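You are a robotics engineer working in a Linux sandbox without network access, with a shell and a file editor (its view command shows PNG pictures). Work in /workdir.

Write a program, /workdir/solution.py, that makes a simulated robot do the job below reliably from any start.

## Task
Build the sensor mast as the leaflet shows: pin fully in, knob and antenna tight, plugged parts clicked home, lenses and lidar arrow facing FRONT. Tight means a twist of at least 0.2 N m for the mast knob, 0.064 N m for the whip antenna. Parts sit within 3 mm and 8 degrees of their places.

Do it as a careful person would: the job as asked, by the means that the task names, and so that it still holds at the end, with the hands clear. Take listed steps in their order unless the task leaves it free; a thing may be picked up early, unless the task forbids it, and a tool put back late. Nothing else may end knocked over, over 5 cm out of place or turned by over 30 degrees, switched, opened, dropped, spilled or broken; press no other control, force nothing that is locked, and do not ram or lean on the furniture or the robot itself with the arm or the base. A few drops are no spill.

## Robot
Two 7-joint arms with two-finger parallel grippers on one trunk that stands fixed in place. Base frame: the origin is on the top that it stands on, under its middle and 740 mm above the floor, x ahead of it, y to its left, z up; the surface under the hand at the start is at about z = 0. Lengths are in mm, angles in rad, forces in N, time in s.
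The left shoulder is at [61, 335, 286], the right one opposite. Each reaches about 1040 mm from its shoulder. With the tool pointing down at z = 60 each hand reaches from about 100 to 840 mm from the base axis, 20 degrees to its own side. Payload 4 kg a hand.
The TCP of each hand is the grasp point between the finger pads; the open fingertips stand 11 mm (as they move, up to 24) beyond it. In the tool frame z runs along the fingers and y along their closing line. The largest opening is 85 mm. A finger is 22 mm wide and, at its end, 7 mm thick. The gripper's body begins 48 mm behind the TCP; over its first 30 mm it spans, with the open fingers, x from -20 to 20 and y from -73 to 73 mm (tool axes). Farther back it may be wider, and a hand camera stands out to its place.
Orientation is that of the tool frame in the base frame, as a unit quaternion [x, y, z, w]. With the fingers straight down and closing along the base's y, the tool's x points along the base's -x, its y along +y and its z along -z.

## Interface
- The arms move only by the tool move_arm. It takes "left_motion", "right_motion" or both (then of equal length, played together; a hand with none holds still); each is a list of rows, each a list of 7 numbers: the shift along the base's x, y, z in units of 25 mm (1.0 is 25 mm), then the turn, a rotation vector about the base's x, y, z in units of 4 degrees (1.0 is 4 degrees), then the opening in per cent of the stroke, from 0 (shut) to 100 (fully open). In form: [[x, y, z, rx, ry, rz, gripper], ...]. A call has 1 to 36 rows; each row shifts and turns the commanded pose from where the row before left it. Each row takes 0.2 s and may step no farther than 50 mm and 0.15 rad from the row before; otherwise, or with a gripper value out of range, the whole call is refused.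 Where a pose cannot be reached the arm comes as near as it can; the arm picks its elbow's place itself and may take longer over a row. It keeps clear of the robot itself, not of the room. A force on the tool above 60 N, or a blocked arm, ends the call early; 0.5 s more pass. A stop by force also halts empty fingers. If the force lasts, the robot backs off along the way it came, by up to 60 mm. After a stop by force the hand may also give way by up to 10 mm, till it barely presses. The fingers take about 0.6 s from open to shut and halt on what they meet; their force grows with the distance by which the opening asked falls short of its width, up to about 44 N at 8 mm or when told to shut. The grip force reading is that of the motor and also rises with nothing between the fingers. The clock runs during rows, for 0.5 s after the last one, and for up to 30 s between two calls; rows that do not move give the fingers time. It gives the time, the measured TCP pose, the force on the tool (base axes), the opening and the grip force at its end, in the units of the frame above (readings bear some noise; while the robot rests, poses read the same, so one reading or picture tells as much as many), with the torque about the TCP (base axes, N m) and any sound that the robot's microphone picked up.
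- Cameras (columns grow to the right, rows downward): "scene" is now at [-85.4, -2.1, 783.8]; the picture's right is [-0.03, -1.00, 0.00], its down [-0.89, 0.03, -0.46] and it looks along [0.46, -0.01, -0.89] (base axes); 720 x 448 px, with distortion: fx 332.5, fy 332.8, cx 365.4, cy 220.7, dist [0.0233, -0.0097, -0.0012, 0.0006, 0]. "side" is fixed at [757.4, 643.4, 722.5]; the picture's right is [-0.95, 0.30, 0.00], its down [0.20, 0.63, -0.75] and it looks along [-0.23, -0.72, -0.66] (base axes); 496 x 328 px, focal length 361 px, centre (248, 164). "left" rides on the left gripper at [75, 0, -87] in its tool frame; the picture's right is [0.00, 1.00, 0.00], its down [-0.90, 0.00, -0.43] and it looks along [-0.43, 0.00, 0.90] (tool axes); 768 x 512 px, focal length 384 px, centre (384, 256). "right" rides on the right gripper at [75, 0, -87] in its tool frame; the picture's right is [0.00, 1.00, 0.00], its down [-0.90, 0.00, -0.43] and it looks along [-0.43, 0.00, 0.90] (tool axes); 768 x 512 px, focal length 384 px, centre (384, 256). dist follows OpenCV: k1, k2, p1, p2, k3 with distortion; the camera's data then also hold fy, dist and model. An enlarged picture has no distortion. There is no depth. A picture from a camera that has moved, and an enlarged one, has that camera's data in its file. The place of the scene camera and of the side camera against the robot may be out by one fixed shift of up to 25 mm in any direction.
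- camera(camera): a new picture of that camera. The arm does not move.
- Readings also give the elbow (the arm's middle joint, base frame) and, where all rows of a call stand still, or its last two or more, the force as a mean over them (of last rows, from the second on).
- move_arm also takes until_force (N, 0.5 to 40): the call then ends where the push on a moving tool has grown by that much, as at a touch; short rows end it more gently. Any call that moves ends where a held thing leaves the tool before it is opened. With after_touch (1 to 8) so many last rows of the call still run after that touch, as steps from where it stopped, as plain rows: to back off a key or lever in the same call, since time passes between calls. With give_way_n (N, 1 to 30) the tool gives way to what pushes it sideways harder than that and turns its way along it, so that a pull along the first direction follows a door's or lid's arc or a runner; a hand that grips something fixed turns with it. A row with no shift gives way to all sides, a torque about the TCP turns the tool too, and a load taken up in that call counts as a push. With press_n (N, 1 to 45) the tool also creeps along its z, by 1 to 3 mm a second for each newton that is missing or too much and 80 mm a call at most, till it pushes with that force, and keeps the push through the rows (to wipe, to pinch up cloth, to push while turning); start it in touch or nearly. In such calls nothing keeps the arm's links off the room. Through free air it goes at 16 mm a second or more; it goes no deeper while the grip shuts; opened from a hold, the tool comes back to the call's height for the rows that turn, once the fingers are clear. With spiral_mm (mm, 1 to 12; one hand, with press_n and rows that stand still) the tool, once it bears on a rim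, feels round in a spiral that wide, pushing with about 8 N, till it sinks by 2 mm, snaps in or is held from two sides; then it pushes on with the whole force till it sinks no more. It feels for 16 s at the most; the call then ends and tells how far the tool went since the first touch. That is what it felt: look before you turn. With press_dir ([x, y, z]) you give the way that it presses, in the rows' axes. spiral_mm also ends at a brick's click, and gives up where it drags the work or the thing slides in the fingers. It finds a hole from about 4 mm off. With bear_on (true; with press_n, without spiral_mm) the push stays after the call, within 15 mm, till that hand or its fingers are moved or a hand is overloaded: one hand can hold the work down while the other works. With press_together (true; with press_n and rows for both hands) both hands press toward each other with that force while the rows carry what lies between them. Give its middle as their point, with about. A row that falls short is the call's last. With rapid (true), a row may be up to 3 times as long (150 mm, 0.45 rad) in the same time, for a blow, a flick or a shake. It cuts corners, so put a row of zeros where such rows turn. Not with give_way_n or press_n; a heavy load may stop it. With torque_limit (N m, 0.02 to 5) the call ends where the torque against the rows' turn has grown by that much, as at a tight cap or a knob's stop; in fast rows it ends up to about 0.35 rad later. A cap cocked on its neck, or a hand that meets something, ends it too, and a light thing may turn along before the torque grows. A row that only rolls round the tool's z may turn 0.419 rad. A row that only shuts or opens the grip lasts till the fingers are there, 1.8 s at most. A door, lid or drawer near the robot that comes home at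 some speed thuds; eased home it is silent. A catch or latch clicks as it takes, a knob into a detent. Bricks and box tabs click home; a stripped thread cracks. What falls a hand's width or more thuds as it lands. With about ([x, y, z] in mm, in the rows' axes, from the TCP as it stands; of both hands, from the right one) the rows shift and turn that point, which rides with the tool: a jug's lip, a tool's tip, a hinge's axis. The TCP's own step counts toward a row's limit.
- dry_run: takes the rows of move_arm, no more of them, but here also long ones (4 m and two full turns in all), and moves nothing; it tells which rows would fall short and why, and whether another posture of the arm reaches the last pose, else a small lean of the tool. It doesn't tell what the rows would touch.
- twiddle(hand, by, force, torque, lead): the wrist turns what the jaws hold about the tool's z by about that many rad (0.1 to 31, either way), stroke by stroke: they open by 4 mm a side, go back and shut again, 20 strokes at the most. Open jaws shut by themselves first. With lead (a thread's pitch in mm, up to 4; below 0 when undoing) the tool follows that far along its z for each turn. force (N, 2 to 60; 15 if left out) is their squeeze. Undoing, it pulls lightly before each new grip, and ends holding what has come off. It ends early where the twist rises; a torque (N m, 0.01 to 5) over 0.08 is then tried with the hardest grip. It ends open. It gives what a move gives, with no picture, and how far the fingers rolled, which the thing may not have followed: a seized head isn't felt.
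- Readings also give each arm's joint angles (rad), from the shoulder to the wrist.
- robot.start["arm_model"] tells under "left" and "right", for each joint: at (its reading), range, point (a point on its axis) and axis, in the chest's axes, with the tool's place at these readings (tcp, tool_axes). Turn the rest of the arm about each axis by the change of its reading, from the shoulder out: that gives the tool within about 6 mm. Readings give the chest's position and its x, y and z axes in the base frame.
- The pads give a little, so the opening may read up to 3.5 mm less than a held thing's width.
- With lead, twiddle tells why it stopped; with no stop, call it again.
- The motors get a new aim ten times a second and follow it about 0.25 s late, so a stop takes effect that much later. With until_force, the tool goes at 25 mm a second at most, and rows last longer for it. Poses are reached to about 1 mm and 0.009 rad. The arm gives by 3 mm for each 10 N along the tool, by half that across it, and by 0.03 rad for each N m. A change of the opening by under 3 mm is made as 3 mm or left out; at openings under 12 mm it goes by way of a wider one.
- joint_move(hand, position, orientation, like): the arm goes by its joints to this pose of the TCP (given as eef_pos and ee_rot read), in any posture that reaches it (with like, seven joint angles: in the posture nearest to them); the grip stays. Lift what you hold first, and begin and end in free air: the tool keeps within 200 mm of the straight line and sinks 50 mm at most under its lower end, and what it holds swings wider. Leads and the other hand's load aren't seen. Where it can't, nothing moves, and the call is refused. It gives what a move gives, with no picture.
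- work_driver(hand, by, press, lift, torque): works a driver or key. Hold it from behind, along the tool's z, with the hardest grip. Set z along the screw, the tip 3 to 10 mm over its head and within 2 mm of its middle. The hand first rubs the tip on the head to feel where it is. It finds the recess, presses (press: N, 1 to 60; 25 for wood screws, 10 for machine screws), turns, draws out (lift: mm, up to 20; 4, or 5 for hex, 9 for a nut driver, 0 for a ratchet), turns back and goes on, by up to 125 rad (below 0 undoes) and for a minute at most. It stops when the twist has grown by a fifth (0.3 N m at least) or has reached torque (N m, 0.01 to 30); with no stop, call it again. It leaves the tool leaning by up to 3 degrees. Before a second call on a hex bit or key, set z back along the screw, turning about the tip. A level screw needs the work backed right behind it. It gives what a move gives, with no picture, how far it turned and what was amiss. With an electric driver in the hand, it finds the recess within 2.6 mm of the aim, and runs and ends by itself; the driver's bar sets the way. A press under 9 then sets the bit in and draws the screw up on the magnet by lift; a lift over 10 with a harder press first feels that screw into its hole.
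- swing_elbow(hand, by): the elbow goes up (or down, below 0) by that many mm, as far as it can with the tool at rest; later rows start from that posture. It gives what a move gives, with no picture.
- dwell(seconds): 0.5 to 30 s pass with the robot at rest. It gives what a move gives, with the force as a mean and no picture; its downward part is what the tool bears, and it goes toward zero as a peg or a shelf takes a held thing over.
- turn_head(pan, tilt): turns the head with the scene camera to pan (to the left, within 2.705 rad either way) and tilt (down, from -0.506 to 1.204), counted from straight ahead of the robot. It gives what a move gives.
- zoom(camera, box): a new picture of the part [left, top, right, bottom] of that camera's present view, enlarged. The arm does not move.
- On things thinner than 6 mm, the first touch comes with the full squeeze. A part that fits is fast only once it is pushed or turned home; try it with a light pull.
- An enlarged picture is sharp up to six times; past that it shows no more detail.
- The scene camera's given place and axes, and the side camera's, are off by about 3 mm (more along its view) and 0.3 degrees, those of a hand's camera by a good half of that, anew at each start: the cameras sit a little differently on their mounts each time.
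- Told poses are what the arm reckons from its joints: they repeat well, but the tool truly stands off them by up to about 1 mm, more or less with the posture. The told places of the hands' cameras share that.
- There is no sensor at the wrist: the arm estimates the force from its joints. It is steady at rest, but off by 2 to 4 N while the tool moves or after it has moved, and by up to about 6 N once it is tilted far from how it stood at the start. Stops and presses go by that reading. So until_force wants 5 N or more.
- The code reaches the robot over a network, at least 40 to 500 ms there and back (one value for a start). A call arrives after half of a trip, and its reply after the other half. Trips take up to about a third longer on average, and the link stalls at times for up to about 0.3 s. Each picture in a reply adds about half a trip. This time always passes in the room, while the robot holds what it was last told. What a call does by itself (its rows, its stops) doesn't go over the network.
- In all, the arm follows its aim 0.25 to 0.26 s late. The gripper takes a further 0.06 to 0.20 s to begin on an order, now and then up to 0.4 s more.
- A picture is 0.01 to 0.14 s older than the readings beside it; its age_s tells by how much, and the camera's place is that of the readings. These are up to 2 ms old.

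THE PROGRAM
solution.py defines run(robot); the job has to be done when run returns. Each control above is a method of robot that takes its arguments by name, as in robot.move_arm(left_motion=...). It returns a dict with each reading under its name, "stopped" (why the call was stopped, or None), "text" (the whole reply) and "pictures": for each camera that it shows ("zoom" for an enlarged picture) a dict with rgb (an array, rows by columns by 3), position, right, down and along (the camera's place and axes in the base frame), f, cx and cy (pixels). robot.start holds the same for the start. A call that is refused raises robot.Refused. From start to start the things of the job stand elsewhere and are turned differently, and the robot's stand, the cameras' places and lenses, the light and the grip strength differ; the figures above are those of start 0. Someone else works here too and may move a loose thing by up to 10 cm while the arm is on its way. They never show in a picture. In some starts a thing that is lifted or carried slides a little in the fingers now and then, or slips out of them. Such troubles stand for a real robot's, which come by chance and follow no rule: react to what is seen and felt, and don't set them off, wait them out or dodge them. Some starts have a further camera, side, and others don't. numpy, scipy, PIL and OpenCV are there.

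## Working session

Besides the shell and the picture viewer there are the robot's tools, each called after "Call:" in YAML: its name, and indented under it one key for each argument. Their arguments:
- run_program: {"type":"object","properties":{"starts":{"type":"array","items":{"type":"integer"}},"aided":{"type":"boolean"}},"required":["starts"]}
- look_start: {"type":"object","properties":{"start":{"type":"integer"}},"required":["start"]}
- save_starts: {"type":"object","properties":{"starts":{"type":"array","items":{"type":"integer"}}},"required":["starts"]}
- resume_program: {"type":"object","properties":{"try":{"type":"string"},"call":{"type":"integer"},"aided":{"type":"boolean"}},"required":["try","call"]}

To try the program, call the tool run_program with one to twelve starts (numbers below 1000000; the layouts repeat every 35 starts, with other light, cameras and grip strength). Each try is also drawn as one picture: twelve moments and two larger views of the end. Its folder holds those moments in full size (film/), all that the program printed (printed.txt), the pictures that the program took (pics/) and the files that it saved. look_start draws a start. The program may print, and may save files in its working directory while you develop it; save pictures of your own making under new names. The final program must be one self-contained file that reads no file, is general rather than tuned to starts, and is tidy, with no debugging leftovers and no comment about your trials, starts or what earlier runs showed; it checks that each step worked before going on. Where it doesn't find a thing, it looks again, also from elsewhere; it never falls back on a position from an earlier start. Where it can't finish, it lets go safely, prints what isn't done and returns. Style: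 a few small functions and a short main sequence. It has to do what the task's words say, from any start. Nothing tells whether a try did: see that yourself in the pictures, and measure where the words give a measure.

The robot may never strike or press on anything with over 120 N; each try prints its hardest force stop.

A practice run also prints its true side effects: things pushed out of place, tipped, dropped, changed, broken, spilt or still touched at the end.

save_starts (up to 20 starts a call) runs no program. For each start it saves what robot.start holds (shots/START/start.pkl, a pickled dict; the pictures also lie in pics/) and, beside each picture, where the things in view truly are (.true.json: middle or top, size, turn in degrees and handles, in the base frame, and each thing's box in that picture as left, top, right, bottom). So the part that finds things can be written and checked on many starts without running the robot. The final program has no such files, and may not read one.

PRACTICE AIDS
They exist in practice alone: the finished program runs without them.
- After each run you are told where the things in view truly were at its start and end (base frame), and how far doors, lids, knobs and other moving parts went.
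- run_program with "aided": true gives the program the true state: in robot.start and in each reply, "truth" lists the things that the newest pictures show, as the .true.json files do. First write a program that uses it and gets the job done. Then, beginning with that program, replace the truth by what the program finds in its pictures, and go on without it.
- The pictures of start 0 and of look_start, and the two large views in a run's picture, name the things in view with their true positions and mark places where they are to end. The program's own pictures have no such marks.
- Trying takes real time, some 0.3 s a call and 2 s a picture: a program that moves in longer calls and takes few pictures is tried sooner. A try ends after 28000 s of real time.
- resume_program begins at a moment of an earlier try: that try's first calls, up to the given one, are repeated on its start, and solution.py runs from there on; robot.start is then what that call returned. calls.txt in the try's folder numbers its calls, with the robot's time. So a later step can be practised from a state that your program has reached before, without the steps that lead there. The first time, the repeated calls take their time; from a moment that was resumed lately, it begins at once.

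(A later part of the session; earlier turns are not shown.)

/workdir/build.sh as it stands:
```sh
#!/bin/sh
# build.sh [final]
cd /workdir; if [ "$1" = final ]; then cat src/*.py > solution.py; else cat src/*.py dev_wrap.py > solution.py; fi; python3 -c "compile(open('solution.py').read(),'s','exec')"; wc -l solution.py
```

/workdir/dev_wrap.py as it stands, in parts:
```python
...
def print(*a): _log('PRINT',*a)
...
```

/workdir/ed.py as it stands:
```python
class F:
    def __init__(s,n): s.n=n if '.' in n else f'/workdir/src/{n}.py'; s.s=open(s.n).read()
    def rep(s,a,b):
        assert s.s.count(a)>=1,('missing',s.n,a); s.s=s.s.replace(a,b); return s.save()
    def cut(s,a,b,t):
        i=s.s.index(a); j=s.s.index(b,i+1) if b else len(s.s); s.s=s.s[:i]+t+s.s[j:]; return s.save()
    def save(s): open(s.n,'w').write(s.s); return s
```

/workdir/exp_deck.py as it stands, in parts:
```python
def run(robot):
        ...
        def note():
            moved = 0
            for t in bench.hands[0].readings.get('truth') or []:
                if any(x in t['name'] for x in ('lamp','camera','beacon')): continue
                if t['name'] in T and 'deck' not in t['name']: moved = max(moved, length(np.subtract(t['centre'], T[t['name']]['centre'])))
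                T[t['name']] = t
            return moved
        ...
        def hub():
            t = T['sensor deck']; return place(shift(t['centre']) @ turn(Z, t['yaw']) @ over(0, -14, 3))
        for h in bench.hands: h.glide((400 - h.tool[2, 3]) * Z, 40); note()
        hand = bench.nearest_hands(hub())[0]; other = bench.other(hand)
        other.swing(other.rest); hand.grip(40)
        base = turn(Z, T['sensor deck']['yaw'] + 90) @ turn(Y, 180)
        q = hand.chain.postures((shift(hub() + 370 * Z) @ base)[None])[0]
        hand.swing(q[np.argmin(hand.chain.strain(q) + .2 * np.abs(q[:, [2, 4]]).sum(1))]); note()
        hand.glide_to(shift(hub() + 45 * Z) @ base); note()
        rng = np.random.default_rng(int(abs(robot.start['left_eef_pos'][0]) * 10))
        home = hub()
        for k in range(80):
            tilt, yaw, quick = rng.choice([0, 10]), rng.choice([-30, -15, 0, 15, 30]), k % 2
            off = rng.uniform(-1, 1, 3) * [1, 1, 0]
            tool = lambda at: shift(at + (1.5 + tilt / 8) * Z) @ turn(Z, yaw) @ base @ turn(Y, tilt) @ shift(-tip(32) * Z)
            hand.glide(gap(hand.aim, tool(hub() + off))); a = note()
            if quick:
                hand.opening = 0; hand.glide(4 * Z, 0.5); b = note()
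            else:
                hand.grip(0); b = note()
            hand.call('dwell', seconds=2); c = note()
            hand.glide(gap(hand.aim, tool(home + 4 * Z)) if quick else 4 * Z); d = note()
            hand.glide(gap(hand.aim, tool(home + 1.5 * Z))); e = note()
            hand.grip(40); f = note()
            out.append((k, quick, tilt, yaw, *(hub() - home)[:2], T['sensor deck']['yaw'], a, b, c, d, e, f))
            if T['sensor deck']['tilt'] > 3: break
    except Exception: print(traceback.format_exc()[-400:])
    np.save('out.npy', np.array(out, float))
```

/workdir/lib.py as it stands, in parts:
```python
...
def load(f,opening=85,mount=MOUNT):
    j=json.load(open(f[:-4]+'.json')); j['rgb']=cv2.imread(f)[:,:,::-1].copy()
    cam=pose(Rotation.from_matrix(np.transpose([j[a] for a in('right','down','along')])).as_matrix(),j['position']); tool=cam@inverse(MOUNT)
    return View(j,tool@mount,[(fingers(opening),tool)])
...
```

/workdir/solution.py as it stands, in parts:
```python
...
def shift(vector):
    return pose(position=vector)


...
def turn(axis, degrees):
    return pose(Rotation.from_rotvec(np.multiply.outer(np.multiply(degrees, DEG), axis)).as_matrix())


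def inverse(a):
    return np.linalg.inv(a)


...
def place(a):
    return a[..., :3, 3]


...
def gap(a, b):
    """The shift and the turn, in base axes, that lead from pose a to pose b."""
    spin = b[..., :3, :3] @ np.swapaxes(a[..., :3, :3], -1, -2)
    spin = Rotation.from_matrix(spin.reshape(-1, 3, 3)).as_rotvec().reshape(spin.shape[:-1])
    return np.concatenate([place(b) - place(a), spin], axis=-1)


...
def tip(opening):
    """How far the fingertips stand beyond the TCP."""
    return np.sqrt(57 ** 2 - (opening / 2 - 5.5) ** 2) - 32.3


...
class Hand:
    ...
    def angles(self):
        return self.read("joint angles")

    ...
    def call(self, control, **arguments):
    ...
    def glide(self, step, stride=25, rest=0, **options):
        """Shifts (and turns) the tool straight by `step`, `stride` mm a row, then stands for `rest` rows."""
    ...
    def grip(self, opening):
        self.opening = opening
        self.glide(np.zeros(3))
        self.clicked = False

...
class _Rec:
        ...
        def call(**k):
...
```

Call:
run_program:
  starts: [2,13,14,4,3]
  aided: true

```text
start 2: the program ran to its end; ended at 736 s after 486 calls; force stops 1, the hardest at 99 N; side effects: mast camera1 on the floor; mast lamp2 on the floor; picture: runs/020_start2/film.png
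truly, at the start (base frame, mm): square mast middle [658.0, -28.0, 66.0], turned 135.0 degrees; lock pin middle [474.0, 149.0, 28.0], turned 135.0 degrees; sensor deck middle [605.0, -227.0, 30.0], turned 135.0 degrees; mast lidar middle [324.0, 27.0, 36.0], turned 172.0 degrees; mast knob middle [612.0, -74.0, 23.0], turned 135.0 degrees; whip antenna middle [293.0, 209.0, 47.0], turned 135.0 degrees; mast camera middle [776.0, -68.0, 32.0], turned -75.0 degrees; mast camera middle [405.0, 112.0, 32.0], turned 150.0 degrees; head lamp middle [821.0, -227.0, 11.0], turned -23.0 degrees; head lamp middle [381.0, 259.0, 22.0], turned -173.0 degrees; position receiver middle [282.0, 111.0, 24.0], turned 124.0 degrees; status beacon middle [146.0, 144.0, 22.0], turned 135.0 degrees; mast foot middle [491.0, -4.0, 36.0], turned 135.0 degrees; mast leaflet middle [244.0, -175.0, 133.0], turned 132.0 degrees; mast kit board middle [495.0, 0.0, 15.0], turned 135.0 degrees
truly, at the end (base frame, mm): square mast middle [621.0, 18.0, 27.0], turned -45.0 degrees; lock pin middle [477.0, 143.0, 20.0], turned -166.0 degrees; sensor deck middle [604.0, -225.0, 30.0], turned 131.0 degrees; mast lidar middle [374.0, -13.0, 35.0], turned -151.0 degrees; mast knob middle [623.0, -53.0, 24.0], turned 76.0 degrees; whip antenna middle [313.0, 154.0, 20.0], turned -167.0 degrees; mast camera middle [1405.0, -35.0, -722.0], turned 126.0 degrees; mast camera middle [420.0, 118.0, 26.0], turned 145.0 degrees; head lamp middle [821.0, -227.0, 11.0], turned -23.0 degrees; head lamp middle [1081.0, 1120.0, -727.0], turned -75.0 degrees; position receiver middle [289.0, 114.0, 25.0], turned 137.0 degrees; status beacon middle [47.0, 34.0, 11.0], turned -154.0 degrees; mast foot middle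 [503.0, -9.0, 36.0], turned 134.0 degrees; mast kit board middle [495.0, 7.0, 15.0], turned 134.0 degrees; duster middle [739.0, -448.0, 17.0], its own corners [[742.0, -491.0, 1.0], [631.0, -429.0, 4.0], [651.0, -409.0, 1.0], [844.0, -404.0, 2.0]], 33% lying open; mast leaflet middle [244.0, -175.0, 133.0], turned 132.0 degrees

start 13: the program ran to its end; ended at 844 s after 486 calls; force stops 0; side effects: mast camera2 on the floor; picture: runs/020_start13/film.png
truly, at the start (base frame, mm): square mast middle [695.0, -335.0, 66.0], turned 90.0 degrees; lock pin middle [691.0, -80.0, 28.0], turned 90.0 degrees; sensor deck middle [517.0, -438.0, 30.0], turned 90.0 degrees; mast lidar middle [527.0, -44.0, 38.0], turned 175.0 degrees; mast knob middle [644.0, -350.0, 23.0], turned -139.0 degrees; whip antenna middle [605.0, 90.0, 47.0], turned 90.0 degrees; mast camera middle [642.0, -427.0, 32.0], turned 101.0 degrees; mast camera middle [745.0, 60.0, 32.0], turned 52.0 degrees; head lamp middle [732.0, -549.0, 22.0], turned 120.0 degrees; head lamp middle [602.0, 26.0, 22.0], turned 60.0 degrees; position receiver middle [728.0, 155.0, 24.0], turned -149.0 degrees; status beacon middle [538.0, 153.0, 22.0], turned -17.0 degrees; mast leaflet middle [288.0, -244.0, 133.0], turned 91.0 degrees; mast foot middle [595.0, -200.0, 36.0], turned 90.0 degrees; duster middle [456.0, -689.0, 17.0], its own corners [[428.0, -722.0, 1.0], [393.0, -599.0, 4.0], [422.0, -599.0, 1.0], [561.0, -733.0, 2.0]], 33% lying open; mast kit board middle [600.0, -200.0, 15.0], turned 90.0 degrees
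truly, at the end (base frame, mm): square mast middle [696.0, -335.0, 66.0], turned 90.0 degrees; lock pin middle [689.0, -83.0, 27.0], turned 84.0 degrees; sensor deck middle [517.0, -443.0, 30.0], turned 98.0 degrees; mast lidar middle [568.0, -98.0, 35.0], turned -128.0 degrees; mast knob middle [642.0, -384.0, 23.0], turned -134.0 degrees; whip antenna middle [582.0, 57.0, 20.0], turned 147.0 degrees; mast camera middle [649.0, -427.0, 29.0], turned 134.0 degrees; mast camera middle [1148.0, -610.0, -720.0], turned 46.0 degrees; head lamp middle [744.0, -603.0, 13.0], turned -62.0 degrees; head lamp middle [596.0, 32.0, 22.0], turned 108.0 degrees; position receiver middle [719.0, 131.0, 25.0], turned -143.0 degrees; status beacon middle [534.0, 141.0, 22.0], turned 74.0 degrees; mast foot middle [591.0, -231.0, 36.0], turned 91.0 degrees; mast kit board middle [602.0, -201.0, 15.0], turned 90.0 degrees; duster middle [456.0, -689.0, 17.0], its own corners [[428.0, -722.0, 1.0], [393.0, -599.0, 4.0], [422.0, -599.0, 1.0], [561.0, -733.0, 2.0]], 33% lying open; mast leaflet middle [288.0, -244.0, 133.0], turned 91.0 degrees

start 14: the program ran to its end; ended at 817 s after 486 calls; force stops 0; side effects: none; picture: runs/020_start14/film.png
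truly, at the start (base frame, mm): square mast middle [587.0, -28.0, 66.0], turned 135.0 degrees; lock pin middle [403.0, 149.0, 28.0], turned 135.0 degrees; sensor deck middle [534.0, -227.0, 30.0], turned 135.0 degrees; mast lidar middle [280.0, 46.0, 35.0], turned -106.0 degrees; mast knob middle [531.0, -84.0, 23.0], turned 86.0 degrees; whip antenna middle [223.0, 209.0, 47.0], turned 135.0 degrees; mast camera middle [756.0, -116.0, 32.0], turned 35.0 degrees; mast camera middle [105.0, 114.0, 32.0], turned -98.0 degrees; head lamp middle [671.0, -241.0, 22.0], turned 44.0 degrees; head lamp middle [347.0, 121.0, 22.0], turned -123.0 degrees; position receiver middle [156.0, 194.0, 24.0], turned 10.0 degrees; status beacon middle [318.0, 256.0, 22.0], turned -70.0 degrees; mast leaflet middle [271.0, -247.0, 133.0], turned 137.0 degrees; mast foot middle [421.0, -4.0, 36.0], turned 135.0 degrees; mast kit board middle [424.0, 0.0, 15.0], turned 135.0 degrees; duster middle [669.0, -448.0, 17.0], its own corners [[671.0, -491.0, 1.0], [560.0, -429.0, 4.0], [581.0, -409.0, 1.0], [774.0, -404.0, 2.0]], 33% lying open
truly, at the end (base frame, mm): square mast middle [589.0, -30.0, 66.0], turned 135.0 degrees; lock pin middle [404.0, 147.0, 27.0], turned 136.0 degrees; sensor deck middle [532.0, -226.0, 30.0], turned 124.0 degrees; mast lidar middle [302.0, 3.0, 35.0], turned -107.0 degrees; mast knob middle [571.0, -129.0, 23.0], turned 91.0 degrees; whip antenna middle [226.0, 210.0, 47.0], turned 141.0 degrees; mast camera middle [770.0, -122.0, 31.0], turned 36.0 degrees; mast camera middle [43.0, 66.0, 21.0], turned -16.0 degrees; head lamp middle [703.0, -274.0, 18.0], turned -17.0 degrees; head lamp middle [375.0, 81.0, 22.0], turned -120.0 degrees; position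 receiver middle [181.0, 161.0, 25.0], turned 21.0 degrees; status beacon middle [307.0, 270.0, 22.0], turned -42.0 degrees; mast foot middle [453.0, -44.0, 36.0], turned 134.0 degrees; mast kit board middle [427.0, 0.0, 15.0], turned 135.0 degrees; duster middle [669.0, -448.0, 17.0], its own corners [[671.0, -491.0, 1.0], [560.0, -429.0, 4.0], [581.0, -409.0, 1.0], [774.0, -404.0, 2.0]], 33% lying open; mast leaflet middle [271.0, -247.0, 133.0], turned 137.0 degrees

start 4: the program ran to its end; ended at 691 s after 486 calls; force stops 1, the hardest at 85 N; side effects: none; picture: runs/020_start4/film.png
truly, at the start (base frame, mm): square mast middle [645.0, -285.0, 66.0], turned 90.0 degrees; lock pin middle [640.0, -30.0, 28.0], turned 90.0 degrees; sensor deck middle [467.0, -388.0, 30.0], turned 90.0 degrees; mast lidar middle [465.0, 25.0, 38.0], turned 90.0 degrees; mast knob middle [580.0, -285.0, 23.0], turned 90.0 degrees; whip antenna middle [555.0, 140.0, 47.0], turned 90.0 degrees; mast camera middle [575.0, -499.0, 32.0], turned -85.0 degrees; mast camera middle [654.0, 123.0, 32.0], turned 67.0 degrees; head lamp middle [562.0, -367.0, 22.0], turned 70.0 degrees; head lamp middle [700.0, 202.0, 22.0], turned -65.0 degrees; position receiver middle [517.0, 227.0, 14.0], turned 149.0 degrees; status beacon middle [457.0, 150.0, 37.0], turned 18.0 degrees; mast leaflet middle [268.0, -245.0, 133.0], turned 91.0 degrees; mast foot middle [545.0, -150.0, 36.0], turned 90.0 degrees; mast kit board middle [550.0, -150.0, 15.0], turned 90.0 degrees
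truly, at the end (base frame, mm): square mast middle [644.0, -289.0, 66.0], turned 90.0 degrees; lock pin middle [640.0, -35.0, 27.0], turned 86.0 degrees; sensor deck middle [468.0, -390.0, 30.0], turned 101.0 degrees; mast lidar middle [420.0, -21.0, 35.0], turned 125.0 degrees; mast knob middle [579.0, -289.0, 23.0], turned 91.0 degrees; whip antenna middle [541.0, 97.0, 20.0], turned 160.0 degrees; mast camera middle [577.0, -536.0, 22.0], turned -90.0 degrees; mast camera middle [655.0, 109.0, 33.0], turned 70.0 degrees; head lamp middle [555.0, -426.0, 24.0], turned -115.0 degrees; head lamp middle [695.0, 130.0, 22.0], turned 4.0 degrees; position receiver middle [523.0, 225.0, 14.0], turned 144.0 degrees; status beacon middle [410.0, 106.0, 22.0], turned -145.0 degrees; mast foot middle [542.0, -191.0, 36.0], turned 92.0 degrees; mast kit board middle [550.0, -154.0, 15.0], turned 90.0 degrees; mast leaflet middle [268.0, -245.0, 133.0], turned 91.0 degrees; duster middle [406.0, -639.0, 17.0], its own corners [[378.0, -672.0, 1.0], [343.0, -549.0, 4.0], [372.0, -549.0, 1.0], [511.0, -683.0, 2.0]], 33% lying open

start 3: the program ran to its end; ended at 712 s after 486 calls; force stops 0; side effects: none; picture: runs/020_start3/film.png
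truly, at the start (base frame, mm): square mast middle [695.0, -335.0, 66.0], turned 90.0 degrees; lock pin middle [690.0, -80.0, 28.0], turned 90.0 degrees; sensor deck middle [517.0, -438.0, 30.0], turned 90.0 degrees; mast lidar middle [529.0, -60.0, 36.0], turned 46.0 degrees; mast knob middle [630.0, -335.0, 23.0], turned 90.0 degrees; whip antenna middle [605.0, 90.0, 47.0], turned 90.0 degrees; mast camera middle [745.0, -521.0, 32.0], turned -62.0 degrees; mast camera middle [451.0, 123.0, 32.0], turned 6.0 degrees; head lamp middle [681.0, -607.0, 11.0], turned -78.0 degrees; head lamp middle [734.0, 53.0, 22.0], turned 49.0 degrees; position receiver middle [610.0, 200.0, 13.0], turned -110.0 degrees; status beacon middle [508.0, 58.0, 22.0], turned -95.0 degrees; mast leaflet middle [297.0, -236.0, 133.0], turned 91.0 degrees; mast foot middle [595.0, -200.0, 36.0], turned 90.0 degrees; mast kit board middle [600.0, -200.0, 15.0], turned 90.0 degrees; duster middle [456.0, -689.0, 17.0], its own corners [[428.0, -722.0, 1.0], [393.0, -599.0, 4.0], [422.0, -599.0, 1.0], [561.0, -733.0, 2.0]], 33% lying open
truly, at the end (base frame, mm): square mast middle [697.0, -336.0, 66.0], turned 90.0 degrees; lock pin middle [692.0, -81.0, 27.0], turned 90.0 degrees; sensor deck middle [517.0, -438.0, 30.0], turned 100.0 degrees; mast lidar middle [532.0, -87.0, 35.0], turned 41.0 degrees; mast knob middle [631.0, -335.0, 23.0], turned 90.0 degrees; whip antenna middle [585.0, 55.0, 20.0], turned 146.0 degrees; mast camera middle [745.0, -547.0, 26.0], turned -64.0 degrees; mast camera middle [397.0, 118.0, 18.0], turned -137.0 degrees; head lamp middle [681.0, -607.0, 11.0], turned -78.0 degrees; head lamp middle [723.0, 11.0, 24.0], turned -160.0 degrees; position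 receiver middle [610.0, 200.0, 13.0], turned -110.0 degrees; status beacon middle [504.0, 49.0, 22.0], turned 98.0 degrees; mast foot middle [596.0, -225.0, 36.0], turned 92.0 degrees; mast kit board middle [602.0, -201.0, 15.0], turned 90.0 degrees; duster middle [456.0, -689.0, 17.0], its own corners [[428.0, -722.0, 1.0], [393.0, -599.0, 4.0], [422.0, -599.0, 1.0], [561.0, -733.0, 2.0]], 33% lying open; mast leaflet middle [297.0, -236.0, 133.0], turned 91.0 degrees
```

```bash
cd /workdir && ./build.sh >/dev/null; python3 - <<'E'
import numpy as np,glob
np.set_printoptions(precision=0,suppress=True,linewidth=150)
A=[]
for f in sorted(glob.glob('runs/020_*/out.npy')):
    a=np.load(f)
    if len(a):
        A.append(a); print(f[9:-8])
        for r in a[a[:,7:].max(1)>2.5]: print(' ',*r[:7].round().astype(int),'|',*r[7:].round().astype(int))
A=np.vstack(A)
for q in (0,1):
  s=A[:,1]==q; print(q,s.sum(),(A[s,7:]>0).sum(0),(A[s,7:]>2.5).sum(0),(A[s,7:]>15).sum(0))
E
```

```text
start13
  11 1 0 -15 -1 0 90 | 0 4 0 0 0 0
  14 0 10 -30 1 -1 94 | 0 0 71 0 0 0
  20 0 10 -30 1 -1 94 | 1 1 2 27 0 0
start14
  40 0 0 -30 2 1 134 | 0 0 26 0 0 0
  45 1 0 -30 0 0 133 | 0 33 0 0 0 0
  58 0 0 15 1 1 125 | 0 3 1 0 0 0
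start2
  0 0 0 -30 0 2 134 | 0 0 29 1 0 1
  5 1 10 15 0 0 133 | 0 64 0 0 0 0
  6 0 10 30 0 1 133 | 1 1 2 1 3 24
  33 1 0 -15 0 1 133 | 0 16 0 0 0 0
  37 1 0 15 5 7 136 | 0 27 0 0 0 0
  50 0 0 -30 1 46 134 | 0 0 91 1 0 0
  58 0 0 15 0 1 135 | 0 3 0 0 0 0
  60 0 10 -30 0 2 134 | 0 5 0 0 0 0
  61 1 10 0 -1 -2 130 | 0 27 0 0 0 0
start3
  3 1 0 -15 2 0 91 | 0 27 0 0 0 0
  27 1 10 15 -1 1 93 | 2 26 0 0 0 0
start4
  2 0 10 15 -3 -1 93 | 0 64 5 0 0 1
  7 1 10 30 -1 0 94 | 0 27 0 0 0 0
0 200 [ 7 10 23 12  7  8] [0 4 5 1 1 1] [0 1 4 1 0 1]
1 200 [ 4 20  1  0  0  5] [0 9 0 0 0 0] [0 8 0 0 0 0]
```

```bash
cd /workdir && python3 - <<'E'
from ed import F
F('exp_deck.py').cut("        home = hub()","    except Exception",'''        def board(): t = T['mast kit board']; return shift(t['centre']) @ turn(Z, t['yaw'])
        home = place(inverse(board()) @ shift(hub())); yaw0 = T['sensor deck']['yaw']
        quarter = 90 if hand.angles[6] > 0 else -90
        for k in range(110):
            if k % 10 == 0: side = quarter * (k // 10 % 2)
            tilt, yaw = 0, rng.choice([-15, 0, 15]) + side
            off = rng.uniform(-1, 1, 3) * [1, 1, 0]
            tool = lambda at, more=0: shift(at + 1.5 * Z) @ turn(Z, yaw + more) @ base @ turn(Y, tilt) @ shift(-tip(32) * Z)
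            where = place(inverse(board()) @ shift(hub())) - home
            hand.glide(gap(hand.aim, tool(hub() + off))); a = note()
            hand.grip(0); b = note()
            hand.call('dwell', seconds=2); c = note()
            hand.glide(3 * Z, 0.5); d = note()
            to = place(board() @ shift(home + [rng.choice([0, 0, -22, -11, 11, 22]), 0, 0]))
            more = np.clip((T['mast kit board']['yaw'] - T['sensor deck']['yaw'] + 180) % 360 - 180, -10, 10)
            hand.glide(gap(hand.aim, tool(to + 1.5 * Z, more))); e = note()
            hand.grip(40); f = note()
            out.append((k, side != 0, tilt, yaw, *where[:2], T['sensor deck']['yaw'], a, b, c, d, e, f))
            if T['sensor deck']['tilt'] > 3: break
''')
E
cat src/*.py exp_deck.py > solution.py
```

```text
(no output)
```

Call:
run_program:
  starts: [2,13,14,4,3,12,7]
  aided: true

```text
start 2: the program ran to its end; ended at 1025 s after 666 calls; force stops 0; side effects: none; picture: runs/021_start2/film.png
truly, at the start (base frame, mm): square mast middle [658.0, -28.0, 66.0], turned 135.0 degrees; lock pin middle [474.0, 149.0, 28.0], turned 135.0 degrees; sensor deck middle [605.0, -227.0, 30.0], turned 135.0 degrees; mast lidar middle [324.0, 27.0, 36.0], turned 172.0 degrees; mast knob middle [612.0, -74.0, 23.0], turned 135.0 degrees; whip antenna middle [293.0, 209.0, 47.0], turned 135.0 degrees; mast camera middle [776.0, -68.0, 32.0], turned -75.0 degrees; mast camera middle [405.0, 112.0, 32.0], turned 150.0 degrees; head lamp middle [821.0, -227.0, 11.0], turned -23.0 degrees; head lamp middle [381.0, 259.0, 22.0], turned -173.0 degrees; position receiver middle [282.0, 111.0, 24.0], turned 124.0 degrees; status beacon middle [146.0, 144.0, 22.0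], turned 135.0 degrees; mast foot middle [491.0, -4.0, 36.0], turned 135.0 degrees; mast leaflet middle [244.0, -175.0, 133.0], turned 132.0 degrees; mast kit board middle [495.0, 0.0, 15.0], turned 135.0 degrees
truly, at the end (base frame, mm): square mast middle [657.0, -27.0, 66.0], turned 135.0 degrees; lock pin middle [475.0, 148.0, 27.0], turned 131.0 degrees; sensor deck middle [618.0, -241.0, 30.0], turned 135.0 degrees; mast lidar middle [325.0, 22.0, 35.0], turned 172.0 degrees; mast knob middle [611.0, -73.0, 23.0], turned 135.0 degrees; whip antenna middle [293.0, 210.0, 47.0], turned 126.0 degrees; mast camera middle [772.0, -74.0, 26.0], turned -72.0 degrees; mast camera middle [415.0, 118.0, 26.0], turned 148.0 degrees; head lamp middle [821.0, -227.0, 11.0], turned -23.0 degrees; head lamp middle [379.0, 261.0, 22.0], turned -167.0 degrees; position receiver middle [285.0, 109.0, 24.0], turned 125.0 degrees; status beacon middle [143.0, 138.0, 22.0], turned -140.0 degrees; duster middle [739.0, -448.0, 17.0], its own corners [[742.0, -491.0, 1.0], [631.0, -429.0, 4.0], [651.0, -409.0, 1.0], [844.0, -404.0, 2.0]], 33% lying open; mast foot middle [494.0, -6.0, 36.0], turned 135.0 degrees; mast kit board middle [495.0, 1.0, 15.0], turned 135.0 degrees; mast leaflet middle [244.0, -175.0, 133.0], turned 132.0 degrees

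start 13: the program ran to its end; ended at 1183 s after 666 calls; force stops 0; side effects: mast camera2 on the floor; picture: runs/021_start13/film.png
truly, at the start (base frame, mm): square mast middle [695.0, -335.0, 66.0], turned 90.0 degrees; lock pin middle [691.0, -80.0, 28.0], turned 90.0 degrees; sensor deck middle [517.0, -438.0, 30.0], turned 90.0 degrees; mast lidar middle [527.0, -44.0, 38.0], turned 175.0 degrees; mast knob middle [644.0, -350.0, 23.0], turned -139.0 degrees; whip antenna middle [605.0, 90.0, 47.0], turned 90.0 degrees; mast camera middle [642.0, -427.0, 32.0], turned 101.0 degrees; mast camera middle [745.0, 60.0, 32.0], turned 52.0 degrees; head lamp middle [732.0, -549.0, 22.0], turned 120.0 degrees; head lamp middle [602.0, 26.0, 22.0], turned 60.0 degrees; position receiver middle [728.0, 155.0, 24.0], turned -149.0 degrees; status beacon middle [538.0, 153.0, 22.0], turned -17.0 degrees; mast leaflet middle [288.0, -244.0, 133.0], turned 91.0 degrees; mast foot middle [595.0, -200.0, 36.0], turned 90.0 degrees; duster middle [456.0, -689.0, 17.0], its own corners [[428.0, -722.0, 1.0], [393.0, -599.0, 4.0], [422.0, -599.0, 1.0], [561.0, -733.0, 2.0]], 33% lying open; mast kit board middle [600.0, -200.0, 15.0], turned 90.0 degrees
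truly, at the end (base frame, mm): square mast middle [695.0, -335.0, 66.0], turned 90.0 degrees; lock pin middle [690.0, -82.0, 27.0], turned 85.0 degrees; sensor deck middle [516.0, -459.0, 30.0], turned 90.0 degrees; mast lidar middle [527.0, -54.0, 37.0], turned 175.0 degrees; mast knob middle [644.0, -351.0, 23.0], turned -139.0 degrees; whip antenna middle [605.0, 90.0, 47.0], turned 89.0 degrees; mast camera middle [653.0, -426.0, 26.0], turned 101.0 degrees; mast camera middle [603.0, -115.0, -719.0], turned 62.0 degrees; head lamp middle [732.0, -550.0, 22.0], turned 127.0 degrees; head lamp middle [602.0, 25.0, 22.0], turned 61.0 degrees; position receiver middle [725.0, 151.0, 24.0], turned -149.0 degrees; status beacon middle [539.0, 156.0, 22.0], turned 68.0 degrees; duster middle [456.0, -689.0, 17.0], its own corners [[428.0, -722.0, 1.0], [393.0, -599.0, 4.0], [422.0, -599.0, 1.0], [561.0, -733.0, 2.0]], 33% lying open; mast foot middle [595.0, -201.0, 36.0], turned 90.0 degrees; mast kit board middle [600.0, -200.0, 15.0], turned 90.0 degrees; mast leaflet middle [288.0, -244.0, 133.0], turned 91.0 degrees

start 14: the program ran to its end; ended at 1146 s after 666 calls; force stops 0; side effects: mast camera1 on the floor; picture: runs/021_start14/film.png
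truly, at the start (base frame, mm): square mast middle [587.0, -28.0, 66.0], turned 135.0 degrees; lock pin middle [403.0, 149.0, 28.0], turned 135.0 degrees; sensor deck middle [534.0, -227.0, 30.0], turned 135.0 degrees; mast lidar middle [280.0, 46.0, 35.0], turned -106.0 degrees; mast knob middle [531.0, -84.0, 23.0], turned 86.0 degrees; whip antenna middle [223.0, 209.0, 47.0], turned 135.0 degrees; mast camera middle [756.0, -116.0, 32.0], turned 35.0 degrees; mast camera middle [105.0, 114.0, 32.0], turned -98.0 degrees; head lamp middle [671.0, -241.0, 22.0], turned 44.0 degrees; head lamp middle [347.0, 121.0, 22.0], turned -123.0 degrees; position receiver middle [156.0, 194.0, 24.0], turned 10.0 degrees; status beacon middle [318.0, 256.0, 22.0], turned -70.0 degrees; mast leaflet middle [271.0, -247.0, 133.0], turned 137.0 degrees; mast foot middle [421.0, -4.0, 36.0], turned 135.0 degrees; mast kit board middle [424.0, 0.0, 15.0], turned 135.0 degrees; duster middle [669.0, -448.0, 17.0], its own corners [[671.0, -491.0, 1.0], [560.0, -429.0, 4.0], [581.0, -409.0, 1.0], [774.0, -404.0, 2.0]], 33% lying open
truly, at the end (base frame, mm): square mast middle [625.0, -63.0, 27.0], turned -45.0 degrees; lock pin middle [400.0, 145.0, 27.0], turned -44.0 degrees; sensor deck middle [530.0, -221.0, 30.0], turned 135.0 degrees; mast lidar middle [319.0, -3.0, 35.0], turned -109.0 degrees; mast knob middle [575.0, -131.0, 23.0], turned 88.0 degrees; whip antenna middle [239.0, 144.0, 20.0], turned -170.0 degrees; mast camera middle [723.0, 60.0, -720.0], turned -29.0 degrees; mast camera middle [86.0, 48.0, 18.0], turned -75.0 degrees; head lamp middle [712.0, -274.0, 18.0], turned -20.0 degrees; head lamp middle [377.0, 79.0, 22.0], turned -120.0 degrees; position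 receiver middle [187.0, 159.0, 25.0], turned 10.0 degrees; status beacon middle [314.0, 273.0, 22.0], turned 126.0 degrees; mast foot middle [456.0, -46.0, 36.0], turned 135.0 degrees; mast kit board middle [425.0, 0.0, 15.0], turned 135.0 degrees; mast leaflet middle [271.0, -247.0, 133.0], turned 137.0 degrees; duster middle [669.0, -448.0, 17.0], its own corners [[671.0, -491.0, 1.0], [560.0, -429.0, 4.0], [581.0, -409.0, 1.0], [774.0, -404.0, 2.0]], 33% lying open

start 4: the program ran to its end; ended at 985 s after 666 calls; force stops 1, the hardest at 62 N; side effects: none; picture: runs/021_start4/film.png
truly, at the start (base frame, mm): square mast middle [645.0, -285.0, 66.0], turned 90.0 degrees; lock pin middle [640.0, -30.0, 28.0], turned 90.0 degrees; sensor deck middle [467.0, -388.0, 30.0], turned 90.0 degrees; mast lidar middle [465.0, 25.0, 38.0], turned 90.0 degrees; mast knob middle [580.0, -285.0, 23.0], turned 90.0 degrees; whip antenna middle [555.0, 140.0, 47.0], turned 90.0 degrees; mast camera middle [575.0, -499.0, 32.0], turned -85.0 degrees; mast camera middle [654.0, 123.0, 32.0], turned 67.0 degrees; head lamp middle [562.0, -367.0, 22.0], turned 70.0 degrees; head lamp middle [700.0, 202.0, 22.0], turned -65.0 degrees; position receiver middle [517.0, 227.0, 14.0], turned 149.0 degrees; status beacon middle [457.0, 150.0, 37.0], turned 18.0 degrees; mast leaflet middle [268.0, -245.0, 133.0], turned 91.0 degrees; mast foot middle [545.0, -150.0, 36.0], turned 90.0 degrees; mast kit board middle [550.0, -150.0, 15.0], turned 90.0 degrees
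truly, at the end (base frame, mm): square mast middle [646.0, -281.0, 66.0], turned 90.0 degrees; lock pin middle [614.0, -68.0, 20.0], turned -153.0 degrees; sensor deck middle [470.0, -359.0, 30.0], turned 90.0 degrees; mast lidar middle [426.0, 61.0, 35.0], turned 3.0 degrees; mast knob middle [574.0, -273.0, 27.0], turned 13.0 degrees; whip antenna middle [579.0, 179.0, 20.0], turned -31.0 degrees; mast camera middle [569.0, -539.0, 18.0], turned -49.0 degrees; mast camera middle [689.0, 61.0, 32.0], turned -2.0 degrees; head lamp middle [550.0, -385.0, 24.0], turned -117.0 degrees; head lamp middle [701.0, 282.0, 11.0], turned 124.0 degrees; position receiver middle [526.0, 248.0, 14.0], turned -151.0 degrees; status beacon middle [512.0, 163.0, 22.0], turned -134.0 degrees; mast foot middle [546.0, -148.0, 36.0], turned 90.0 degrees; mast kit board middle [551.0, -146.0, 15.0], turned 90.0 degrees; mast leaflet middle [268.0, -245.0, 133.0], turned 91.0 degrees; duster middle [406.0, -639.0, 17.0], its own corners [[378.0, -672.0, 1.0], [343.0, -549.0, 4.0], [372.0, -549.0, 1.0], [511.0, -683.0, 2.0]], 33% lying open

start 3: the program ran to its end; ended at 1016 s after 666 calls; force stops 0; side effects: none; picture: runs/021_start3/film.png
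truly, at the start (base frame, mm): square mast middle [695.0, -335.0, 66.0], turned 90.0 degrees; lock pin middle [690.0, -80.0, 28.0], turned 90.0 degrees; sensor deck middle [517.0, -438.0, 30.0], turned 90.0 degrees; mast lidar middle [529.0, -60.0, 36.0], turned 46.0 degrees; mast knob middle [630.0, -335.0, 23.0], turned 90.0 degrees; whip antenna middle [605.0, 90.0, 47.0], turned 90.0 degrees; mast camera middle [745.0, -521.0, 32.0], turned -62.0 degrees; mast camera middle [451.0, 123.0, 32.0], turned 6.0 degrees; head lamp middle [681.0, -607.0, 11.0], turned -78.0 degrees; head lamp middle [734.0, 53.0, 22.0], turned 49.0 degrees; position receiver middle [610.0, 200.0, 13.0], turned -110.0 degrees; status beacon middle [508.0, 58.0, 22.0], turned -95.0 degrees; mast leaflet middle [297.0, -236.0, 133.0], turned 91.0 degrees; mast foot middle [595.0, -200.0, 36.0], turned 90.0 degrees; mast kit board middle [600.0, -200.0, 15.0], turned 90.0 degrees; duster middle [456.0, -689.0, 17.0], its own corners [[428.0, -722.0, 1.0], [393.0, -599.0, 4.0], [422.0, -599.0, 1.0], [561.0, -733.0, 2.0]], 33% lying open
truly, at the end (base frame, mm): square mast middle [700.0, -386.0, 30.0], turned -90.0 degrees; lock pin middle [631.0, -96.0, 20.0], turned 174.0 degrees; sensor deck middle [517.0, -440.0, 30.0], turned 90.0 degrees; mast lidar middle [538.0, -124.0, 35.0], turned 28.0 degrees; mast knob middle [633.0, -390.0, 26.0], turned 18.0 degrees; whip antenna middle [571.0, 21.0, 20.0], turned 151.0 degrees; mast camera middle [753.0, -609.0, 18.0], turned -42.0 degrees; mast camera middle [406.0, 103.0, 18.0], turned -34.0 degrees; head lamp middle [681.0, -607.0, 11.0], turned -78.0 degrees; head lamp middle [784.0, 82.0, 18.0], turned 91.0 degrees; position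 receiver middle [610.0, 200.0, 13.0], turned -110.0 degrees; status beacon middle [485.0, 39.0, 22.0], turned -65.0 degrees; mast foot middle [588.0, -243.0, 36.0], turned 91.0 degrees; mast kit board middle [600.0, -201.0, 15.0], turned 90.0 degrees; duster middle [456.0, -689.0, 17.0], its own corners [[428.0, -722.0, 1.0], [393.0, -599.0, 4.0], [422.0, -599.0, 1.0], [561.0, -733.0, 2.0]], 33% lying open; mast leaflet middle [297.0, -236.0, 133.0], turned 91.0 degrees

start 12: the program ran to its end; ended at 1096 s after 666 calls; force stops 0; side effects: none; picture: runs/021_start12/film.png
truly, at the start (base frame, mm): square mast middle [645.0, -285.0, 66.0], turned 90.0 degrees; lock pin middle [641.0, -30.0, 28.0], turned 90.0 degrees; sensor deck middle [467.0, -388.0, 30.0], turned 90.0 degrees; mast lidar middle [465.0, 25.0, 38.0], turned 90.0 degrees; mast knob middle [592.0, -294.0, 23.0], turned -72.0 degrees; whip antenna middle [555.0, 140.0, 47.0], turned 90.0 degrees; mast camera middle [694.0, -431.0, 32.0], turned 10.0 degrees; mast camera middle [621.0, 247.0, 21.0], turned -147.0 degrees; head lamp middle [635.0, -540.0, 11.0], turned 80.0 degrees; head lamp middle [536.0, 86.0, 22.0], turned 175.0 degrees; position receiver middle [482.0, 223.0, 14.0], turned -140.0 degrees; status beacon middle [591.0, 118.0, 22.0], turned -160.0 degrees; mast leaflet middle [268.0, -213.0, 133.0], turned 90.0 degrees; duster middle [406.0, -639.0, 17.0], its own corners [[378.0, -672.0, 1.0], [343.0, -549.0, 4.0], [372.0, -549.0, 1.0], [511.0, -683.0, 2.0]], 33% lying open; mast foot middle [545.0, -150.0, 36.0], turned 90.0 degrees; mast kit board middle [550.0, -150.0, 15.0], turned 90.0 degrees
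truly, at the end (base frame, mm): square mast middle [634.0, -206.0, 24.0], turned -87.0 degrees; lock pin middle [640.0, -31.0, 27.0], turned 86.0 degrees; sensor deck middle [469.0, -388.0, 30.0], turned 90.0 degrees; mast lidar middle [426.0, 45.0, 35.0], turned 56.0 degrees; mast knob middle [595.0, -311.0, 24.0], turned -16.0 degrees; whip antenna middle [513.0, 125.0, 20.0], turned 136.0 degrees; mast camera middle [694.0, -450.0, 26.0], turned 11.0 degrees; mast camera middle [621.0, 247.0, 21.0], turned -147.0 degrees; head lamp middle [635.0, -540.0, 11.0], turned 80.0 degrees; head lamp middle [537.0, 84.0, 22.0], turned 174.0 degrees; position receiver middle [486.0, 229.0, 14.0], turned -131.0 degrees; status beacon middle [592.0, 105.0, 22.0], turned 36.0 degrees; mast foot middle [543.0, -157.0, 36.0], turned 91.0 degrees; mast kit board middle [551.0, -150.0, 15.0], turned 90.0 degrees; duster middle [406.0, -639.0, 17.0], its own corners [[378.0, -672.0, 1.0], [343.0, -549.0, 4.0], [372.0, -549.0, 1.0], [511.0, -683.0, 2.0]], 33% lying open; mast leaflet middle [268.0, -213.0, 133.0], turned 90.0 degrees

start 7: the program ran to its end; ended at 900 s after 576 calls; force stops 1, the hardest at 60 N; side effects: mast beacon on the floor; picture: runs/021_start7/film.png
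truly, at the start (base frame, mm): square mast middle [645.0, -285.0, 66.0], turned 90.0 degrees; lock pin middle [641.0, -30.0, 28.0], turned 90.0 degrees; sensor deck middle [467.0, -388.0, 30.0], turned 90.0 degrees; mast lidar middle [465.0, 25.0, 38.0], turned 90.0 degrees; mast knob middle [580.0, -285.0, 23.0], turned 90.0 degrees; whip antenna middle [555.0, 140.0, 47.0], turned 90.0 degrees; mast camera middle [662.0, -425.0, 32.0], turned 162.0 degrees; mast camera middle [642.0, 253.0, 18.0], turned -161.0 degrees; head lamp middle [666.0, -523.0, 15.0], turned -103.0 degrees; head lamp middle [569.0, 195.0, 22.0], turned 15.0 degrees; position receiver middle [499.0, 161.0, 24.0], turned 14.0 degrees; status beacon middle [719.0, 183.0, 18.0], turned -35.0 degrees; mast leaflet middle [254.0, -252.0, 133.0], turned 97.0 degrees; mast foot middle [545.0, -150.0, 36.0], turned 90.0 degrees; mast kit board middle [550.0, -150.0, 15.0], turned 90.0 degrees
truly, at the end (base frame, mm): square mast middle [675.0, -286.0, 66.0], turned 94.0 degrees; lock pin middle [654.0, -66.0, 19.0], turned -122.0 degrees; sensor deck middle [613.0, -503.0, 27.0], turned 94.0 degrees; mast lidar middle [460.0, 97.0, 39.0], turned 10.0 degrees; mast knob middle [594.0, -231.0, 26.0], turned -13.0 degrees; whip antenna middle [557.0, 246.0, 9.0], turned 122.0 degrees; mast camera middle [689.0, -413.0, 31.0], turned -174.0 degrees; mast camera middle [642.0, 253.0, 18.0], turned -161.0 degrees; head lamp middle [699.0, -535.0, 11.0], turned 151.0 degrees; head lamp middle [577.0, 288.0, 11.0], turned 175.0 degrees; position receiver middle [533.0, 288.0, 13.0], turned -48.0 degrees; status beacon middle [1271.0, 159.0, -729.0], turned 56.0 degrees; duster middle [406.0, -639.0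, 17.0], its own corners [[378.0, -672.0, 1.0], [343.0, -549.0, 4.0], [372.0, -549.0, 1.0], [511.0, -683.0, 2.0]], 33% lying open; mast kit board middle [569.0, -157.0, 15.0], turned 94.0 degrees; mast leaflet middle [254.0, -252.0, 133.0], turned 97.0 degrees; mast foot middle [566.0, -91.0, 36.0], turned 91.0 degrees
```

```bash
cd /workdir && ./build.sh >/dev/null; python3 - <<'E'
import numpy as np,glob
A=[]
for f in sorted(glob.glob('runs/021_*/out.npy')):
    a=np.load(f)
    if len(a):
        A.append(a); print(f[9:-8])
        for r in a[a[:,7:].max(1)>2.5]: print(' ',*r[[0,1,3,4,5]].round().astype(int),'|',*r[7:].round().astype(int))
A=np.vstack(A)
for q in (0,1):
  for x in (-22,-11,0,11,22):
    s=(A[:,1]==q)&(abs(A[:,4]-x)<5.5); m=A[s,7:].max(1); print(q,x,s.sum(),(m>0).sum(),(m>2.5).sum(),(m>15).sum())
E
```

```text
start12
  0 0 0 0 0 | 0 0 4 1 0 0
  3 0 0 0 -1 | 0 0 0 15 0 0
  6 0 15 23 -1 | 0 0 0 52 0 0
  8 0 -15 0 0 | 0 22 0 0 0 0
  21 0 0 -1 1 | 0 20 48 0 0 0
  46 0 -15 -1 0 | 0 59 0 0 0 0
  55 1 105 -23 1 | 0 0 3 1 1 36
start13
  63 0 0 1 0 | 0 4 0 0 0 0
  109 0 15 2 1 | 0 14 1 0 0 0
start14
  0 0 15 0 0 | 0 33 1 0 0 0
  14 1 105 0 0 | 1 1 26 0 0 0
  60 0 -15 0 1 | 0 62 2 0 0 0
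start2
  45 0 0 3 0 | 0 0 4 0 0 0
  66 0 0 1 -1 | 0 0 13 0 0 0
  87 0 0 -8 0 | 0 0 3 0 0 0
  101 0 0 -8 -1 | 0 0 3 0 0 0
  104 0 -15 3 1 | 0 0 4 0 0 0
start3
  4 0 0 0 -1 | 0 22 0 0 0 0
  41 0 0 0 0 | 0 0 49 0 0 0
  43 0 15 0 0 | 0 62 17 0 0 0
start4
  0 0 -15 0 0 | 0 0 70 12 0 0
  4 0 15 0 1 | 1 0 27 0 0 0
  20 0 -15 1 0 | 0 53 5 0 0 0
  45 0 0 2 1 | 0 0 11 0 0 0
  87 0 0 3 1 | 0 5 0 0 0 0
start7
  28 0 15 0 0 | 0 0 76 1 0 1
  29 0 15 12 -2 | 1 1 2 27 0 0
  47 0 0 1 1 | 0 25 56 0 0 0
  83 0 -15 0 1 | 0 117 3 0 0 0
  89 0 15 -2 -1 | 0 0 0 34 12 0
  93 1 75 -63 -89 | 27 1 0 0 0 0
0 -22 66 5 0 0
0 -11 67 17 2 0
0 0 138 38 24 16
0 11 65 10 1 1
0 22 73 9 1 1
1 -22 60 6 1 1
1 -11 52 4 0 0
1 0 122 12 1 1
1 11 54 2 0 0
1 22 53 10 0 0
```

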